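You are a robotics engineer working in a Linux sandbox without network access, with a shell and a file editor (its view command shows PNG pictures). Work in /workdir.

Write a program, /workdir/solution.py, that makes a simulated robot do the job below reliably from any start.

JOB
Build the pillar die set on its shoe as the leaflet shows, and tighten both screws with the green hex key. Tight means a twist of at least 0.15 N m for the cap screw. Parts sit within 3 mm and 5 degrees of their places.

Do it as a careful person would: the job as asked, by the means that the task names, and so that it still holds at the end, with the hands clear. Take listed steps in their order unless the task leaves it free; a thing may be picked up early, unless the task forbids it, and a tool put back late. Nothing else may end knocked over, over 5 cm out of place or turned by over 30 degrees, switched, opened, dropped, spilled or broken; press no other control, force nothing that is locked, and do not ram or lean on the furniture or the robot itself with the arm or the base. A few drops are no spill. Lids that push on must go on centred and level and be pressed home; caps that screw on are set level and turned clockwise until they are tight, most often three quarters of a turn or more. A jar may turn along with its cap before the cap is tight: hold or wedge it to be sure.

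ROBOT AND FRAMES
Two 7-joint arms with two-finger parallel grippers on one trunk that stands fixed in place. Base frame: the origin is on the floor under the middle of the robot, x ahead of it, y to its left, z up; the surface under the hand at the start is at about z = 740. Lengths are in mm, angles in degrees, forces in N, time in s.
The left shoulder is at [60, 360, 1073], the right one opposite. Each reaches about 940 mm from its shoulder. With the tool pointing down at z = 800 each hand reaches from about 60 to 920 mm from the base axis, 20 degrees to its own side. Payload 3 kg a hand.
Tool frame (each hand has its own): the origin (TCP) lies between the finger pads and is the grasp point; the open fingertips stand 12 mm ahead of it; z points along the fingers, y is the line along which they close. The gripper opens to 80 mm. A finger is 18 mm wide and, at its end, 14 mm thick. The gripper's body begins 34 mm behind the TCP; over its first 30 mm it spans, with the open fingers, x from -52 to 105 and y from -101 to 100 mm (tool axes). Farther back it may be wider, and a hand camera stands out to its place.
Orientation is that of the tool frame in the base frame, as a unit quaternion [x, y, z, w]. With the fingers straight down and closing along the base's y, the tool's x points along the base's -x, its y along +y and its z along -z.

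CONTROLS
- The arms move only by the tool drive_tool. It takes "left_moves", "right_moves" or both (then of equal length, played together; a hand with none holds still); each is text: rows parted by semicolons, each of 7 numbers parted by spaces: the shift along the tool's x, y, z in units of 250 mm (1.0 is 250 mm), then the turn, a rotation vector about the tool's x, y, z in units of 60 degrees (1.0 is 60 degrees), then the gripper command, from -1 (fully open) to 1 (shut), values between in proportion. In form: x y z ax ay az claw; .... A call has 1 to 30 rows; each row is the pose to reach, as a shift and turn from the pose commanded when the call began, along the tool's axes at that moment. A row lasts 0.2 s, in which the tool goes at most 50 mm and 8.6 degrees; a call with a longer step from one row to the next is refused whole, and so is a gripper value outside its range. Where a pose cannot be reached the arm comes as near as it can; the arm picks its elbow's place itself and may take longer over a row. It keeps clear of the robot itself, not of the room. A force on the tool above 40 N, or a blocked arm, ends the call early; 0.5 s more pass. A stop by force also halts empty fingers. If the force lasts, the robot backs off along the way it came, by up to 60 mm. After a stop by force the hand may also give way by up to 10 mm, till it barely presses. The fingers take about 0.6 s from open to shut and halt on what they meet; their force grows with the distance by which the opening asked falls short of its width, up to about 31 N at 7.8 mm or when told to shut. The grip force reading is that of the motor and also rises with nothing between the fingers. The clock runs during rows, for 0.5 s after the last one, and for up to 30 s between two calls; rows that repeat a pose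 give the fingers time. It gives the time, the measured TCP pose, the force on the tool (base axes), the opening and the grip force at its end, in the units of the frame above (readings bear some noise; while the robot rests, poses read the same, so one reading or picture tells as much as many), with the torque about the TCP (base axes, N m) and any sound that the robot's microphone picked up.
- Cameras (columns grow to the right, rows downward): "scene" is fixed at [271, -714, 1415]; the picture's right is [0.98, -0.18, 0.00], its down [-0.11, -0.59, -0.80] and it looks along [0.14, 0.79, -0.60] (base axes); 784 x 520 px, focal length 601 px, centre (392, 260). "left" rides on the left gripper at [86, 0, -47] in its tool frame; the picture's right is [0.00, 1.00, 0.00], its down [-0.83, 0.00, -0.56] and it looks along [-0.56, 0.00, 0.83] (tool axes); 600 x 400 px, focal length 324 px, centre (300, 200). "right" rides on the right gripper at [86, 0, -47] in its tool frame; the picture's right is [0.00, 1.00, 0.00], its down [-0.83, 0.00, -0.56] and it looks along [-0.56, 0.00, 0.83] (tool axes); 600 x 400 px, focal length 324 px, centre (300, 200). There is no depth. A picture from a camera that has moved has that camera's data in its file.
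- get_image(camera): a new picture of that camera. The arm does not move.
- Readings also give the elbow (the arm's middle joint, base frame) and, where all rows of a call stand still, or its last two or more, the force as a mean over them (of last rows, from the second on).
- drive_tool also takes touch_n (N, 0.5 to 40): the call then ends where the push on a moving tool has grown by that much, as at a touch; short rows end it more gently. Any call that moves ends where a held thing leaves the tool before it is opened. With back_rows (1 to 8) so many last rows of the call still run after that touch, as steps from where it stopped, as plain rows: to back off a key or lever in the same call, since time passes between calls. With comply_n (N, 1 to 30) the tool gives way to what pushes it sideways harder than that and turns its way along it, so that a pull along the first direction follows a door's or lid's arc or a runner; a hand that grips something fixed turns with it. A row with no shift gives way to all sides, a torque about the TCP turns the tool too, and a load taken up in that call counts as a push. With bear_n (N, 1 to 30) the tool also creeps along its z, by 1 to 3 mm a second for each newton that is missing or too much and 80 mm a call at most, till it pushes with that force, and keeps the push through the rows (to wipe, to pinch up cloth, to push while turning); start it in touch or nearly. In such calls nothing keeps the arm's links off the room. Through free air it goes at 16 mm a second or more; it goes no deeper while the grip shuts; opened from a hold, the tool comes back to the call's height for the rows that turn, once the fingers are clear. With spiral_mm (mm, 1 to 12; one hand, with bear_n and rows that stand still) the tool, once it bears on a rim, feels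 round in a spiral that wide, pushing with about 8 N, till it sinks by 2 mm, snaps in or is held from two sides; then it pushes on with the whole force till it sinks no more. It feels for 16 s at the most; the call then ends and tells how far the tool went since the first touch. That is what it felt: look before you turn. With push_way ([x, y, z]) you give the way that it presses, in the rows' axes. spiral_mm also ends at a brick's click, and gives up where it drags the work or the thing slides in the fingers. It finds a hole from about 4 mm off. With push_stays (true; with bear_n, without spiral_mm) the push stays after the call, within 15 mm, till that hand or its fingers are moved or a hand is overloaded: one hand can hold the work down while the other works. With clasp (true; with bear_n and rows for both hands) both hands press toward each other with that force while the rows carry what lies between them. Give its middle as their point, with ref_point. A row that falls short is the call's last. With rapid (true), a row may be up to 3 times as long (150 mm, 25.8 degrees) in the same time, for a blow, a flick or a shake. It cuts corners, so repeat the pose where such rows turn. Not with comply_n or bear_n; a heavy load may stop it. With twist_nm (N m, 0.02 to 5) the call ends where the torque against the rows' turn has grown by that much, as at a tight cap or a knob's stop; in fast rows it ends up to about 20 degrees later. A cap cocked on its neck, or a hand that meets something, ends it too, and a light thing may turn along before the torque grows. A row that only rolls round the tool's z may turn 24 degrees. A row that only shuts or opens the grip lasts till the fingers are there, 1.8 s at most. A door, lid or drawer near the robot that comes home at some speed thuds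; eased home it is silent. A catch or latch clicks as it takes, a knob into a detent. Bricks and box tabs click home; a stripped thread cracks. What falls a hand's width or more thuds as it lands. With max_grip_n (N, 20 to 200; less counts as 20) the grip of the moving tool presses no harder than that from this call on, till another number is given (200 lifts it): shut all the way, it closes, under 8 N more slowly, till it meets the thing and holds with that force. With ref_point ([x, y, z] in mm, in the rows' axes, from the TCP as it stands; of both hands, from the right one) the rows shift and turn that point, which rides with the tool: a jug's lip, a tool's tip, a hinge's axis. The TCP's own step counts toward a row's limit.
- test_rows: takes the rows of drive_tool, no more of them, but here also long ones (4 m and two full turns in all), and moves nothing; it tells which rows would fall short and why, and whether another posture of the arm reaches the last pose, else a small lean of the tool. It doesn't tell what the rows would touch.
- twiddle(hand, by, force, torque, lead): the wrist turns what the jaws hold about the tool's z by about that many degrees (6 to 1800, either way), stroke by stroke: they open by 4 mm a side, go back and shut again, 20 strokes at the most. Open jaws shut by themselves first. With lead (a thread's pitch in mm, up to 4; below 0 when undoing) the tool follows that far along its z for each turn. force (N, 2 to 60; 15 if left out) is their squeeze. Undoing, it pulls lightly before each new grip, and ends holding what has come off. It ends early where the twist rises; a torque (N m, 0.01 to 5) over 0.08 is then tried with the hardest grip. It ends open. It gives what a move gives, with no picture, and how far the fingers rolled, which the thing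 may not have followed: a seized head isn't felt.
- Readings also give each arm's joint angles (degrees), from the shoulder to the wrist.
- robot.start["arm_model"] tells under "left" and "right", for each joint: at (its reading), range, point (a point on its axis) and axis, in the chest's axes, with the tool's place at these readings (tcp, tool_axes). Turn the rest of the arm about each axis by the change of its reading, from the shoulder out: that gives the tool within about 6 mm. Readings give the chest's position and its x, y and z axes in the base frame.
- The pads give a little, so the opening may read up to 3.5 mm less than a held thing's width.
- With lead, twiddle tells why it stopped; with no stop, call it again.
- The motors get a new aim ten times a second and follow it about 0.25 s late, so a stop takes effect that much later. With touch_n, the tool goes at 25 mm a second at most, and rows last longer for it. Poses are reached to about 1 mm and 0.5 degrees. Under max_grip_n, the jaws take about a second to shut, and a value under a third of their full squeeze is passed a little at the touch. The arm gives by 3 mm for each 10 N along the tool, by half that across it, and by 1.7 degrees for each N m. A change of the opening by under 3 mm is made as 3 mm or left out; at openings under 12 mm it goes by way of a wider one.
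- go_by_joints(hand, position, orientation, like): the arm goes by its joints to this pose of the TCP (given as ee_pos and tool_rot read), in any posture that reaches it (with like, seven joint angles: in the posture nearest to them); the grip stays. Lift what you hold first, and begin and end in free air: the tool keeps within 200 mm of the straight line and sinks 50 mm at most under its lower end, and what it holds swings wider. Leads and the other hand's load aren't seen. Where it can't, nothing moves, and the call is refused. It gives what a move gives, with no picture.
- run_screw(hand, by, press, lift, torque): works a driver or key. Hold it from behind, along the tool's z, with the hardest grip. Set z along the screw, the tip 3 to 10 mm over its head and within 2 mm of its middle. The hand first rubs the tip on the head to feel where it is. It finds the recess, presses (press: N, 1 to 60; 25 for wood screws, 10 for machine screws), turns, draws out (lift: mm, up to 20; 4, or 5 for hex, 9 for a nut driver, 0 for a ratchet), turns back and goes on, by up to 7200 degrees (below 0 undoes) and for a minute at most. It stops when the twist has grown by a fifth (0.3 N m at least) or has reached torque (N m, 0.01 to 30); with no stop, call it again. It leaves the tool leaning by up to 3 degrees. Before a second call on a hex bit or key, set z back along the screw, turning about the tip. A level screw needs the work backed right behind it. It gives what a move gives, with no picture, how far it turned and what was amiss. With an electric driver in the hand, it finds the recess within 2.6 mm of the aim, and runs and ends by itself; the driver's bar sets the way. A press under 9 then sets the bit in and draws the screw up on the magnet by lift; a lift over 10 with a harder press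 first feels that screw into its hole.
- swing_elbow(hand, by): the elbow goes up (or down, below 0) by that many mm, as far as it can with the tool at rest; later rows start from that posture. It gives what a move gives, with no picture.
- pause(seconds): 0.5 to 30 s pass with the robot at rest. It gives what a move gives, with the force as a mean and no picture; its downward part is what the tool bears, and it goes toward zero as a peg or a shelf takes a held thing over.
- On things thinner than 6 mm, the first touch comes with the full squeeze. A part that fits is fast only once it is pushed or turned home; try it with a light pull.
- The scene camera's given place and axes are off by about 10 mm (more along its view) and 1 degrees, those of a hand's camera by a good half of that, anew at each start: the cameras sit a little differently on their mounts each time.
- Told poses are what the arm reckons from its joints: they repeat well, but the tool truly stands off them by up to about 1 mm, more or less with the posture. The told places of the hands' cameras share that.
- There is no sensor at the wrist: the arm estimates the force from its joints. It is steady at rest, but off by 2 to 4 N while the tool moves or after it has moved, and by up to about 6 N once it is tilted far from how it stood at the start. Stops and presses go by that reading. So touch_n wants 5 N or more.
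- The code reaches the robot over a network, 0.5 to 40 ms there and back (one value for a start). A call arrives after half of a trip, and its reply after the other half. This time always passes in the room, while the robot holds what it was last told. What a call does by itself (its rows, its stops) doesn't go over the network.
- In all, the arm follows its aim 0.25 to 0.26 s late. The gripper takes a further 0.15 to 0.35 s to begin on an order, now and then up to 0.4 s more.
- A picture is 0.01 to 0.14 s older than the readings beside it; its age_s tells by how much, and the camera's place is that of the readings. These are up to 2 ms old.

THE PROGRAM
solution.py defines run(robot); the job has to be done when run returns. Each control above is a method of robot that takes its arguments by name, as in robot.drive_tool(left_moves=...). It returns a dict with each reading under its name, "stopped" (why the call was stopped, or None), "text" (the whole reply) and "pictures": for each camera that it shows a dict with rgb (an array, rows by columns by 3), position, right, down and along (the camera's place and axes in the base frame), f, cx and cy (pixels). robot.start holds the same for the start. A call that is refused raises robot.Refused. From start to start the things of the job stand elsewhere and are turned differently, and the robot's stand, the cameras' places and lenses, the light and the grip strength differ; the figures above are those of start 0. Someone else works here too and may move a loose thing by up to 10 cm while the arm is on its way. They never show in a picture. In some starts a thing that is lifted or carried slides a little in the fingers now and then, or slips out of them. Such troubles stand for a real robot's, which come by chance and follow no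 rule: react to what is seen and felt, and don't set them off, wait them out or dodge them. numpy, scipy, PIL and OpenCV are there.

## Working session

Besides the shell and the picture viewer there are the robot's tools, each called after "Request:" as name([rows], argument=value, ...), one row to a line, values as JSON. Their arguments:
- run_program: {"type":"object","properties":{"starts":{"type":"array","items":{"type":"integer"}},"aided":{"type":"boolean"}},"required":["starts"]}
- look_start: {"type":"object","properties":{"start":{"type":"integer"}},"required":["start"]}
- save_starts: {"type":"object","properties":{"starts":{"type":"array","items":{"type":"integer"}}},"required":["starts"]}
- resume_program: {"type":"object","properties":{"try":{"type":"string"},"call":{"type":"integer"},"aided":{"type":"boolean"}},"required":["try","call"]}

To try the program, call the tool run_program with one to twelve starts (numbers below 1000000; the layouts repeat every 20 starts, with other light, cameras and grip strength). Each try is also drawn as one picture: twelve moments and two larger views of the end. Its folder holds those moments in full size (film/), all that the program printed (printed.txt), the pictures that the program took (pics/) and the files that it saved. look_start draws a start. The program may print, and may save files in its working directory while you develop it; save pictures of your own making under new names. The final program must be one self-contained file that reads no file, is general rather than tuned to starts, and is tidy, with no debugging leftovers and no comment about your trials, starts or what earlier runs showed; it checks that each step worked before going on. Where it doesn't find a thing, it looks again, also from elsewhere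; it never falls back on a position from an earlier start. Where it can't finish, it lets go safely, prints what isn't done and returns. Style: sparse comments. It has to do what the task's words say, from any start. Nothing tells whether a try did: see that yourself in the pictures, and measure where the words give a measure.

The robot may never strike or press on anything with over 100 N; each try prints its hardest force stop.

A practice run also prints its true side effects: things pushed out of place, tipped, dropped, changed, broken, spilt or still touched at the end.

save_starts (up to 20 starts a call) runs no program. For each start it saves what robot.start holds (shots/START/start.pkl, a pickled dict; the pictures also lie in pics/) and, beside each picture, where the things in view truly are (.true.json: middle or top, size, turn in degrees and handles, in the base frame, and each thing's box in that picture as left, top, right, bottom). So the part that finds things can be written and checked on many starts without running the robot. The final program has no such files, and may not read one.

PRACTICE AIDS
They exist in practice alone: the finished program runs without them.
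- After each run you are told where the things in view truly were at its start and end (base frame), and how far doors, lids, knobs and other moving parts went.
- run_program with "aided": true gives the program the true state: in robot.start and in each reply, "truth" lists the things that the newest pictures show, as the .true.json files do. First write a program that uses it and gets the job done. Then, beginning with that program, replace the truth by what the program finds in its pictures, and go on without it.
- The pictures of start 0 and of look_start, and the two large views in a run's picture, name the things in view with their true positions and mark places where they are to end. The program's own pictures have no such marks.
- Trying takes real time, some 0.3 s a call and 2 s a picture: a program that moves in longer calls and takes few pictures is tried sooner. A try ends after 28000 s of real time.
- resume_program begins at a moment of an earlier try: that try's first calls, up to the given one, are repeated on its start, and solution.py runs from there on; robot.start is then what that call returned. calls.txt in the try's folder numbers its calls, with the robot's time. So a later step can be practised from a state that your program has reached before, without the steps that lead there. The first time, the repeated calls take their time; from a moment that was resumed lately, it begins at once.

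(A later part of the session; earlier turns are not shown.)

```bash
cd /workdir/dev && ls -la . src && wc -l src/* && cat build.py hooks.py lg.sh t_job.py
```

```text
.:
total 104
drwxr-xr-x 3 agent agent 4096 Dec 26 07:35 .
drwxr-xr-x 7 agent agent 4096 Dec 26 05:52 ..
-rw-r--r-- 1 agent agent  717 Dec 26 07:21 build.py
-rw-r--r-- 1 agent agent 1895 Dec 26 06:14 cal1.py
-rw-r--r-- 1 agent agent 1446 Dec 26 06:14 crops.py
-rw-r--r-- 1 agent agent 1762 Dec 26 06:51 det1.py
-rw-r--r-- 1 agent agent 1215 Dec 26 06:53 det2.py
-rw-r--r-- 1 agent agent  986 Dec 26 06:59 fake.py
-rw-r--r-- 1 agent agent 1381 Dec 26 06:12 geo1.py
-rw-r--r-- 1 agent agent  647 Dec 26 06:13 geo2.py
-rw-r--r-- 1 agent agent 3259 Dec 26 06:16 geo3.py
-rw-r--r-- 1 agent agent 1355 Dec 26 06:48 geofit.py
-rw-r--r-- 1 agent agent 3368 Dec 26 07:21 hooks.py
-rwxr-xr-x 1 agent agent  244 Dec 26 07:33 lg.sh
-rw-r--r-- 1 agent agent 2872 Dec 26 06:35 lib.py
-rw-r--r-- 1 agent agent 1869 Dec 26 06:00 mini.py
-rw-r--r-- 1 agent agent  890 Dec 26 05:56 mont.py
-rw-r--r-- 1 agent agent  813 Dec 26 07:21 plan1.py
-rw-r--r-- 1 agent agent 1145 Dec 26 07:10 plan2.py
-rw-r--r-- 1 agent agent  530 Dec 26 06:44 recal.py
-rw-r--r-- 1 agent agent 1343 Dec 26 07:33 sk.py
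drwxr-xr-x 2 agent agent 4096 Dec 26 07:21 src
-rw-r--r-- 1 agent agent  249 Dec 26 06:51 stack.py
-rw-r--r-- 1 agent agent  646 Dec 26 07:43 t_job.py
-rw-r--r-- 1 agent agent 1070 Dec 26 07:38 t_pos.py
-rw-r--r-- 1 agent agent  793 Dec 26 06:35 t_survey.py

src:
total 128
drwxr-xr-x 2 agent agent  4096 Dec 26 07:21 .
drwxr-xr-x 3 agent agent  4096 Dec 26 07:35 ..
-rw-r--r-- 1 agent agent  2159 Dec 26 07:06 00_head.py
-rw-r--r-- 1 agent agent  6686 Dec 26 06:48 10_shapes.py
-rw-r--r-- 1 agent agent  1663 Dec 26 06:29 12_bench.py
-rw-r--r-- 1 agent agent  4417 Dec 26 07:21 14_kinds.py
-rw-r--r-- 1 agent agent  8877 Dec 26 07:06 20_view.py
-rw-r--r-- 1 agent agent  4873 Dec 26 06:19 30_kin.py
-rw-r--r-- 1 agent agent  1932 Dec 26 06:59 32_relief.py
-rw-r--r-- 1 agent agent 10975 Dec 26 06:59 34_find.py
-rw-r--r-- 1 agent agent  4291 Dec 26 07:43 35_arm.py
-rw-r--r-- 1 agent agent  6519 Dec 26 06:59 40_cell.py
-rw-r--r-- 1 agent agent  3704 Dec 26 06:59 42_board.py
-rw-r--r-- 1 agent agent  7964 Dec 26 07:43 44_scene.py
-rw-r--r-- 1 agent agent  9496 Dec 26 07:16 46_plan.py
-rw-r--r-- 1 agent agent  4935 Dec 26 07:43 48_steps.py
-rw-r--r-- 1 agent agent 11810 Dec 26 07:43 50_job.py
   85 src/00_head.py
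  135 src/10_shapes.py
   32 src/12_bench.py
   75 src/14_kinds.py
  163 src/20_view.py
   93 src/30_kin.py
   40 src/32_relief.py
  197 src/34_find.py
   88 src/35_arm.py
  131 src/40_cell.py
   67 src/42_board.py
  148 src/44_scene.py
  172 src/46_plan.py
   95 src/48_steps.py
  236 src/50_job.py
 1757 total
import glob,sys,os,re,base64,zlib
d=os.path.dirname(os.path.abspath(__file__))
files=sorted(glob.glob(d+'/src/*.py'))
src='\n\n\n'.join(open(f).read().strip('\n') for f in files)+'\n'
if len(sys.argv)>1 and sys.argv[1]=='final':
    src=''.join(l for l in src.splitlines(True) if not l.rstrip().endswith('# dev'))
else:
    src+='\n\n'+open(d+'/hooks.py').read()
    for extra in sys.argv[1:]:
        if extra.endswith('.pkl'): src+='\nRESUME = %r\n'%base64.b64encode(zlib.compress(open(extra,'rb').read())).decode()
        elif '=' in extra: src+='\n'+extra+'\n'
        else: src+='\n\n'+open(extra).read()
compile(src,'solution.py','exec')
open(d+'/../solution.py','w').write(src)
print(src.count('\n'),'lines')
import pickle as _pickle, time as _time, traceback as _tb, base64 as _b64, zlib as _zlib
np.set_printoptions(precision=2, suppress=True, linewidth=300, legacy='1.25')
_LOG = None
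_VIEWS = []
_T0 = _time.time()
_CALLS = [0]
def note(*a):
    global _LOG
    if OFFLINE:
        if VERBOSE: print(*a)
        return
    if _LOG is None: _LOG = open('log.txt', 'a', buffering=1)
    print('%6.1f c%d' % (_time.time() - _T0, _CALLS[0]), *a, file=_LOG)
def keep(view, picture):
    view.index = len(_VIEWS); _VIEWS.append(0)
    note('picture', view.index, view.arm.side)
    if not OFFLINE:
        with open('views.pkl', 'ab') as f:
            _pickle.dump(dict(index=view.index, side=view.arm.side, picture={**picture, 'rgb': cv2.imencode('.png', np.asarray(picture['rgb'], 'u1'))[1]}, told=view.told, bench=view.arm.bench, lens=view.arm.lens, gain=view.arm.gain, width=view.arm.width, screens=[T for _, T in view.screens]), f)
def _shapes():
    return {**{k.name: k.shape for k in SITES}, 'shoe': SHOE, 'board': BOARD, 'racks': RACKS, 'nest': NEST, 'leaflet': LEAFLET}
def sketch(views, bodies):
    if OFFLINE: return
    names = {id(s): n for n, s in _shapes().items()}
    with open('sketch.pkl', 'ab') as f:
        _pickle.dump(([(v.index, v.camera) for v in views], [(names[id(s)], T) for s, T in bodies]), f)
def dump(name, obj):
    if not OFFLINE: _pickle.dump(obj, open(name, 'wb'))
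def show(pl):
    if pl is None: return 'none'
    t=lambda T:'%3.0f/%4.0f'%(angle(T[:3,2],-Z)*np.sign(T[2,0]+1e-6),heading(-T[:3,0]))
    return '%4.1f %s g%.1f w%2.0f pick %.1f %s o%2.0f place %.1f %s %s t%.0f'%(pl.cost,pl.arm.side[0],pl.grip.cost,pl.grip.width,pl.pick.cost,t(pl.pick.tool),pl.pick.opening,pl.place.cost,t(pl.place.tool),pl.place.part[:3,3].round().astype(int),angle(pl.place.part[:3,2],Z))
class _Counted:
    def __init__(s, robot, start=None):
        s._r = robot; s.Refused = robot.Refused; s.start = start or robot.start
    def __getattr__(s, n):
        f = getattr(s._r, n)
        def call(**k):
            _CALLS[0] += 1
            return f(**k)
        return call
def _plain(o): return {k: v for k, v in vars(o).items() if k not in ('robot', 'linkage', 'kind', 'load', 'guide', 'part', 'cell', 'scene', 'steps', 'parts', 'leaflet')}
def checkpoint(job, label=''):
    if OFFLINE: return
    start = dict(job.cell.robot.start); start['pictures'] = {k: {**p, 'rgb': None} for k, p in start['pictures'].items()}
    P = job.scene.parts
    st = dict(start=start, calls=_CALLS[0], views=len(_VIEWS), arms=[_plain(a) for a in job.cell.arms], parts=[_plain(p) for p in P], scene=_plain(job.scene), job=_plain(job),
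              leaflet=[T for _, T in job.scene.leaflet], steps=[P.index(s.part) if s.part else None for s in job.steps])
    dump('state_%04d.pkl' % _CALLS[0], st); note('CHECKPOINT', _CALLS[0], label)
def restored(robot, st):
    job = Job(_Counted(robot, st['start'])); _CALLS[0] = st['calls']; _VIEWS.extend([0] * st['views'])
    for o, d in [*zip(job.cell.arms, st['arms']), *zip(job.scene.parts, st['parts']), (job.scene, st['scene']), (job, st['job'])]: vars(o).update(d)
    job.scene.leaflet = [(LEAFLET, T) for T in st['leaflet']]
    for s, k in zip(job.steps, st['steps']): s.part = None if k is None else job.scene.parts[k]
    job.scene.update()
    return job
OFFLINE = False
VERBOSE = False
RESUME = None
UPTO = 99
#!/bin/bash
# lg.sh run [pattern]
grep -vE ' (left|right) t |picture|travel|adjust cams|racked|calibrated| board | leaflet ' /workdir/runs/$1/log.txt | sed -E 's/array//g; s/ +/ /g; s/\[ /[/g; s/ \]/]/g' | grep -E "${2:-.}" | cut -c1-${3:-230}
def run(robot):
    try:
        if RESUME:
            job = restored(robot, _pickle.loads(_zlib.decompress(_b64.b64decode(RESUME))))
        else:
            job = Job(_Counted(robot))
            job.scene.set_up()
        for step in job.steps[:UPTO]:
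            if step.part is None:
                checkpoint(job, str(step))
                job.build(step)
        checkpoint(job, 'built')
        if UPTO > 50:
            plan = job.take_key()
            for step in job.steps[-2:]: job.tighten(plan.arm, step)
        for arm in job.cell.arms: job.cell.park(arm)
    except Exception:
        note(_tb.format_exc()); print('FAILED')
```

```bash
cd /workdir/dev/src && cat 00_head* 10_shapes* 12_bench* 14_kinds*
```

```text
"""Builds the pillar die set on its shoe and tightens both cap screws with the hex key."""
import functools
import itertools
from dataclasses import dataclass

import cv2
import numpy as np
from scipy.linalg import block_diag
from scipy.optimize import least_squares
from scipy.spatial import ConvexHull
from scipy.spatial.transform import Rotation

X, Y, Z = np.eye(3)


# ---------------------------------------------------------------- poses (4 x 4, mm and degrees)

def pose(p=(0, 0, 0), R=np.eye(3)):
    T = np.eye(4)
    T[:3, :3], T[:3, 3] = R, p
    return T


def turn(axis, degrees):
    return pose(R=Rotation.from_rotvec(unit(axis) * degrees, degrees=True).as_matrix())


def unit(v):
    v = np.asarray(v, float)
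    return v / np.maximum(np.linalg.norm(v, axis=-1, keepdims=True), 1e-12)


def inv(T):
    return pose(-T[:3, :3].T @ T[:3, 3], T[:3, :3].T)


def apply(T, points):
    return np.asarray(points, float) @ T[:3, :3].T + T[:3, 3]


def shifted(T, d):
    return pose(T[:3, 3] + d, T[:3, :3])


def nudged(T, twist):
    """T shifted by twist[:3] and turned about its own origin by twist[3:] (radians, outer axes)."""
    return pose(T[:3, 3] + twist[:3], Rotation.from_rotvec(twist[3:]).as_matrix() @ T[:3, :3])


def twist_between(A, B):
    return np.r_[B[:3, 3] - A[:3, 3], Rotation.from_matrix(B[:3, :3] @ A[:3, :3].T).as_rotvec()]


def gap(A, B):
    d = twist_between(A, B)
    return np.linalg.norm(d[:3]), np.degrees(np.linalg.norm(d[3:]))


def angle(a, b):
    return np.degrees(np.arccos(np.clip(unit(a) @ unit(b), -1, 1)))


def swing(a, b):
    """The smallest turn that takes direction a to direction b."""
    axis = np.cross(a, b)
    if np.linalg.norm(axis) < 1e-9:
        axis = np.cross(a, X if abs(unit(a)[0]) < 0.9 else Y)
    return turn(axis, angle(a, b))


def heading(v):
    return np.degrees(np.arctan2(v[1], v[0]))


def cross(a, b):
    return np.stack([a[..., 1] * b[..., 2] - a[..., 2] * b[..., 1], a[..., 2] * b[..., 0] - a[..., 0] * b[..., 2],
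                     a[..., 0] * b[..., 1] - a[..., 1] * b[..., 0]], -1)


def dot(a, b):
    return np.einsum('...i,...i', a, b)


DOWN = turn(Y, 180)


# ---------------------------------------------------------------- shapes

@dataclass
class Solid:
    """A block, or an upright rod where round. Holes are (x, y, radius) and run along z."""
    centre: np.ndarray
    half: np.ndarray
    round: bool
    colour: str
    holes: tuple
    bevel: float
    sink: float

    def distance(self, p):
        q = np.abs(p - self.centre)
        if self.round:
            a, b = np.hypot(q[..., 0], q[..., 1]) - self.half[0], q[..., 2] - self.half[2]
            return np.hypot(np.maximum(a, 0), np.maximum(b, 0)) + np.minimum(np.maximum(a, b), 0)
        q -= self.half
        return np.linalg.norm(np.maximum(q, 0), axis=-1) + np.minimum(q.max(-1), 0)

    def span(self, eye, rays, grow=0.0):
        """Where eye + t * ray enters and leaves the solid; it misses where enter > leave."""
        o, half = eye - self.centre, self.half + grow
        rays = np.where(np.abs(rays) < 1e-9, 1e-9, rays)
        a, b = (-half - o) / rays, (half - o) / rays
        enter, leave = np.minimum(a, b).max(-1), np.maximum(a, b).min(-1)
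        if self.round:
            aa = rays[..., 0] ** 2 + rays[..., 1] ** 2
            mid = -(rays[..., 0] * o[..., 0] + rays[..., 1] * o[..., 1]) / aa
            square = mid ** 2 - (o[..., 0] ** 2 + o[..., 1] ** 2 - half[0] ** 2) / aa
            root = np.sqrt(np.maximum(square, 0))
            enter, leave = np.maximum(enter, mid - root), np.where(square > 0, np.minimum(leave, mid + root), -np.inf)
        return enter, leave

    def edges(self, step):
        """Rows of point, tangent, the two face normals and the bevel (below 0 for a hole's rim)."""
        rows = []

        def ring(x, y, r, z, up, sign, bevel):
            a = np.linspace(0, 2 * np.pi, max(12, int(2 * np.pi * r / step)), endpoint=False)
            out = np.c_[np.cos(a), np.sin(a), 0 * a]
            rows.append(np.c_[r * out + [x, y, z], cross(Z, out), np.tile(up * Z, (len(a), 1)), sign * out, 0 * a + bevel])

        for up in (-1, 1):
            z = self.centre[2] + up * self.half[2]
            if self.round:
                ring(*self.centre[:2], self.half[0], z, up, 1, self.bevel)
            for x, y, r in self.holes:
                ring(x, y, r, z - up * self.sink, up, -1, -1)
        for k, s, t in itertools.product(range(0 if self.round else 3), (-1, 1), (-1, 1)):
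            along, n1, n2 = np.eye(3)[k], s * np.eye(3)[k - 1], t * np.eye(3)[k - 2]
            n = max(2, int(2 * self.half[k] / step))
            offsets = ((np.arange(n) + 0.5) / n * 2 - 1) * max(self.half[k] - 1, 1)
            points = self.centre + (n1 + n2) * self.half + np.outer(offsets, along)
            rows.append(np.c_[points, np.tile(np.r_[along, n1, n2, self.bevel], (n, 1))])
        return np.vstack(rows)

    def corners(self):
        if self.round:
            a = np.linspace(0, 2 * np.pi, 24, endpoint=False)
            return self.centre + self.half * np.vstack([np.c_[np.cos(a), np.sin(a), 0 * a + s] for s in (-1, 1)])
        return self.centre + self.half * np.array(list(itertools.product((-1, 1), repeat=3)))


def block(size_x, size_y, z0, z1, colour='', at=(0, 0), holes=(), bevel=0.5, sink=0.0):
    return Solid(np.array([*at, (z0 + z1) / 2]), np.array([size_x, size_y, z1 - z0]) / 2, False, colour, holes, bevel, sink)


def rod(diameter, z0, z1, colour='', at=(0, 0), bore=0, bevel=1.0, sink=0.0):
    holes = ((*at, bore / 2),) if bore else ()
    return Solid(np.array([*at, (z0 + z1) / 2]), np.array([diameter, diameter, z1 - z0]) / 2, True, colour, holes, bevel, sink)


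class Shape:
    def __init__(self, *solids, step=2.0):
        self.solids, self.step = solids, step
        rows = [s.edges(step) for s in solids]
        for i, row in enumerate(rows):
            outside = row[:, :3] + np.where(row[:, 12:] < 0, 0.3 + solids[i].sink, 0.3) * row[:, 6:9] + 0.3 * row[:, 9:12]
            keep = np.ones(len(row), bool)
            for other in solids[:i] + solids[i + 1:]:
                keep &= other.distance(outside) > 0
            rows[i] = row[keep]
        self.edges = np.vstack(rows)
        self.corners = np.vstack([s.corners() for s in solids])
        self.radius = np.linalg.norm(self.corners, axis=1).max()

    def distance(self, points):
        return np.min([s.distance(points) for s in self.solids], axis=0)

    def hides(self, eye, points, grow=-0.4):
        hidden = np.zeros(len(points), bool)
        for s in self.solids:
            enter, leave = s.span(eye, points - eye, grow if grow > 0 else min(grow, -0.45 * s.bevel))
            hidden |= (enter < leave) & (enter < 1) & (leave > 0)
        return hidden

    def outline(self, eye):
        """Edge points seen from eye, their tangents, outward normals and kinds (0 contour, 1 crease, 2 hole)."""
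        P, T, n1, n2, bevel = np.split(self.edges, [3, 6, 9, 12], axis=1)
        view = unit(eye - P)
        f1, f2, hole = dot(n1, view), dot(n2, view), bevel[:, 0] < 0
        seen = np.where(hole, f1 > 0.25, (f1 > 0) | (f2 > 0))
        crease = (f1 > 0) & (f2 > 0)
        normal = unit(np.where(crease[:, None], n1 + n2, np.abs(f2)[:, None] * n1 + np.abs(f1)[:, None] * n2))
        normal[hole] = n2[hole]
        P = P + np.maximum(bevel, 0) * (normal - n1 - n2)
        parts = [(P[seen], T[seen], normal[seen], np.where(hole, 2, crease.astype(int))[seen])]
        for s in self.solids:
            d = (eye - s.centre) * [1, 1, 0]
            reach, r = np.linalg.norm(d), s.half[0]
            if s.round and reach > 1.3 * r:
                n = max(2, int(2 * s.half[2] / self.step))
                heights = np.outer(((np.arange(n) + 0.5) / n * 2 - 1) * max(s.half[2] - s.bevel, 0.5), Z)
                for side in (-1, 1):
                    out = (d * r + side * cross(Z, d) * np.sqrt(reach ** 2 - r ** 2)) / reach ** 2
                    parts.append((s.centre + r * out + heights, np.tile(Z, (n, 1)), np.tile(out, (n, 1)), np.zeros(n, int)))
        P, T, normal, kind = (np.concatenate(c) for c in zip(*parts))
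        seen = ~self.hides(eye, P + 2.0 * (kind == 2)[:, None] * unit(eye - P))
        return P[seen], T[seen], normal[seen], kind[seen]


def skin(shape, step):
    """Points that cover a shape's surface."""
    points = []
    for s in shape.solids:
        grid = np.stack(np.meshgrid(*[np.linspace(-1, 1, int(np.ceil(2 * h / step)) + 1) for h in s.half]), -1).reshape(-1, 3)
        grid = grid[np.abs(grid).max(1) == 1]
        if s.round:
            grid[:, :2] = unit(grid[:, :2]) * np.abs(grid[:, :2]).max(1, keepdims=True)
        points.append(s.centre + grid * s.half)
    points = np.vstack(points)
    return points[shape.distance(points) > -0.01]
# ---------------------------------------------------------------- the bench and the gripper

# The bench frame lies in the middle of the board's top, x toward the racks.
TABLE, TABLE_HEIGHT = -12.0, 740.0
BOARD_HALF = np.array([130.0, 290.0])
SHOE_AT, SHOE_TOP = (-25.0, 0.0), 22.0
RACK_X, RACK_TOP = 102.0, 14.0
DOWEL_Y, PILLAR_Y, KEY_Y = 27.0, 64.0, -262.0


def pair(distance, radius):
    return (0, distance, radius), (0, -distance, radius)


BOARD = Shape(block(*2 * BOARD_HALF, TABLE, 0),
              block(30.5, 152, 0, RACK_TOP, at=(RACK_X, 205)),
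              block(30.5, 168, 0, RACK_TOP, at=(RACK_X, -195),
                    holes=((RACK_X, -125, 6.1), (RACK_X, -167, 3.6), (RACK_X, -205, 3.6))),
              block(24, 24, RACK_TOP, 34.3, at=(RACK_X, KEY_Y)), step=4)
SHOE = Shape(block(91.6, 172, 0, SHOE_TOP, holes=((0, 0, 7.3), *pair(DOWEL_Y, 5.8), *pair(PILLAR_Y, 8.9))))
NEST = Shape(block(112, 116, 0, 9, at=SHOE_AT), block(64, 192, 0, 9, at=SHOE_AT))
LANDMARK = Shape(*BOARD.solids, block(91.6, 172, 0, SHOE_TOP, at=SHOE_AT,
                                      holes=[(x + SHOE_AT[0], y, r) for x, y, r in SHOE.solids[0].holes]), step=4)

FINGER = Shape(block(18, 14, -8, 12, at=(0, 7)), block(20, 19, -16, -8, at=(0, 11.5)), block(21, 22, -34, -16, at=(0, 17)))
HAND = Shape(block(42, 208, -70, -34), block(62, 208, -112, -70), block(32, 32, -77, -45, at=(-36, 0)),
             block(60, 16, -108, -62, at=(50, 0)), block(26, 28, -85, -51, at=(87, 0)), block(13, 28, -80, -60, at=(106.5, 0)),
             rod(90, -280, -107))


def finger_poses(width):
    return pose([0, width / 2, 0]), shifted(turn(Z, 180), [0, -width / 2, 0])
# ---------------------------------------------------------------- the parts

class Kind:
    """A sort of part, centred on its origin with z up as it is fitted. Plates are long along y."""

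    def __init__(self, name, colour, *solids, reversible=False):
        self.name, self.colour, self.reversible = name, colour, reversible
        self.shape = Shape(*solids, step=1.5 if max(s.half.max() for s in solids) < 30 else 2.5)
        self.round = all(s.round for s in solids)
        self.skin = skin(self.shape, 7)
        self.bottom, self.top = self.shape.corners[:, 2].min(), self.shape.corners[:, 2].max()
        low, high = self.shape.corners.min(0), self.shape.corners.max(0)
        points = np.random.default_rng(0).uniform(low, high, (6000, 3))
        inside = np.array([s.distance(points) for s in solids])
        self.weight_at = points[inside.min(0) < 0].mean(0) * Z
        for x, y, r in (hole for s in solids for hole in s.holes):
            inside[:, np.hypot(points[:, 0] - x, points[:, 1] - y) < r] = 1
        apart, chosen = np.where(inside.min(0) < -1, np.inf, 0), []
        for _ in range(48):
            chosen.append(apart.argmax())
            apart = np.minimum(apart, np.linalg.norm(points - points[chosen[-1]], axis=1))
        self.flesh = points[chosen]
        self.flesh_colours = np.array([solids[i].colour or colour for i in inside.argmin(0)[chosen]])
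        self.rests = self.resting_turns()

    def resting_turns(self):
        faces, downs = ConvexHull(self.shape.corners).equations, []
        for face in faces:
            foot = self.weight_at - (face[:3] @ self.weight_at + face[3]) * face[:3]
            x, y, z = np.abs(face[:3]) * [1, 1, -1 if self.reversible or face[2] < 0 else 1]
            down = np.array([np.hypot(x, y), 0, z] if self.round else [x, y, z])
            if (faces[:, :3] @ foot + faces[:, 3]).max() < 1e-6 and all(angle(down, d) > 8 for d in downs):
                downs.append(down)
        return [swing(down, -Z) for down in sorted(downs, key=lambda d: d[2])]

    def steady(self, rest):
        """Whether the part is worth putting down so: not on its head, and not on a slender end."""
        return rest[2, 2] > -0.3 and not (self.round and rest[2, 2] > 0.9 and self.shape.solids[-1].half[0] < 9)

    def symmetries(self, step=15):
        spins = [turn(Z, a) for a in range(0, 360, step if self.round else 180)]
        return np.array(spins + [turn(Y, 180) @ S for S in spins if self.reversible])

    def tidy(self, T):
        """The same placement, with a reversible part's z upward and a round part's y level."""
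        T = T @ turn(Y, 180) if self.reversible and T[2, 2] < 0 else T
        if self.round:
            T = shifted(turn(Z, heading(T[:3, 2])) @ turn(Y, angle(T[:3, 2], Z)), T[:3, 3])
        return T


DOWEL = Kind('dowel', 'steel', rod(9.8, -22.5, 22.5), reversible=True)
PILLAR = Kind('guide pillar', 'steel', rod(15.8, -56, 56, bevel=1.5), reversible=True)
DIE_PLATE = Kind('die plate', 'black', block(51.4, 77.4, -6, 6, holes=((0, 0, 12), *pair(DOWEL_Y, 6))), reversible=True)
BUTTON = Kind('die button', 'steel', rod(21.3, -10, 10, bore=12.2, sink=0.6), reversible=True)
BRIDGE = Kind('stripper bridge', 'yellow', block(28, 76, 2.2, 9, holes=((0, 0, 6.3), *pair(DOWEL_Y, 5.2)), sink=0.8),
              *[rod(19.5, -9, 2.2, at=(0, y), bore=10.4, sink=0.8) for y in (-DOWEL_Y, DOWEL_Y)])
SPRING = Kind('spring', 'red', rod(29.7, -25, 25, bore=16.9, bevel=1.7, sink=1.4), reversible=True)
BUSH = Kind('guide bush', 'bronze', rod(30.2, -15, -10, bore=16.9, sink=0.8), rod(23.4, -10, 15, bore=16.9, bevel=1.8, sink=0.8))
TOP_PLATE = Kind('blue top plate', 'blue', block(51.7, 167.7, -7, 7, holes=((0, 0, 6.6), *pair(DOWEL_Y, 4.35), *pair(PILLAR_Y, 12.9))),
                 reversible=True)
PUNCH = Kind('punch', 'gold', rod(17.5, 14, 22.5, 'steel'), rod(11.5, -22.5, 14))
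SHANK_PLATE = Kind('shank plate', 'black', block(29.5, 75.6, -19, -5, holes=pair(DOWEL_Y, 4.9)), rod(19.8, -5, 19, 'steel', bevel=2))
SCREW = Kind('cap screw', 'black', rod(12.7, 6, 14), rod(7.2, -14, 6, bevel=1.9))
KEY = Kind('hex key', 'green', block(15.5, 71, 34.3, 50.5, bevel=3.8), rod(13.8, 21, 34.3), rod(6.4, -50.5, 21, 'black', bevel=0.3))


@dataclass(eq=False)
class Part:
    kind: Kind
    pose: np.ndarray = None
    fitted: bool = False
    in_hand: np.ndarray = None
    width: float = 0
    last: np.ndarray = None
```

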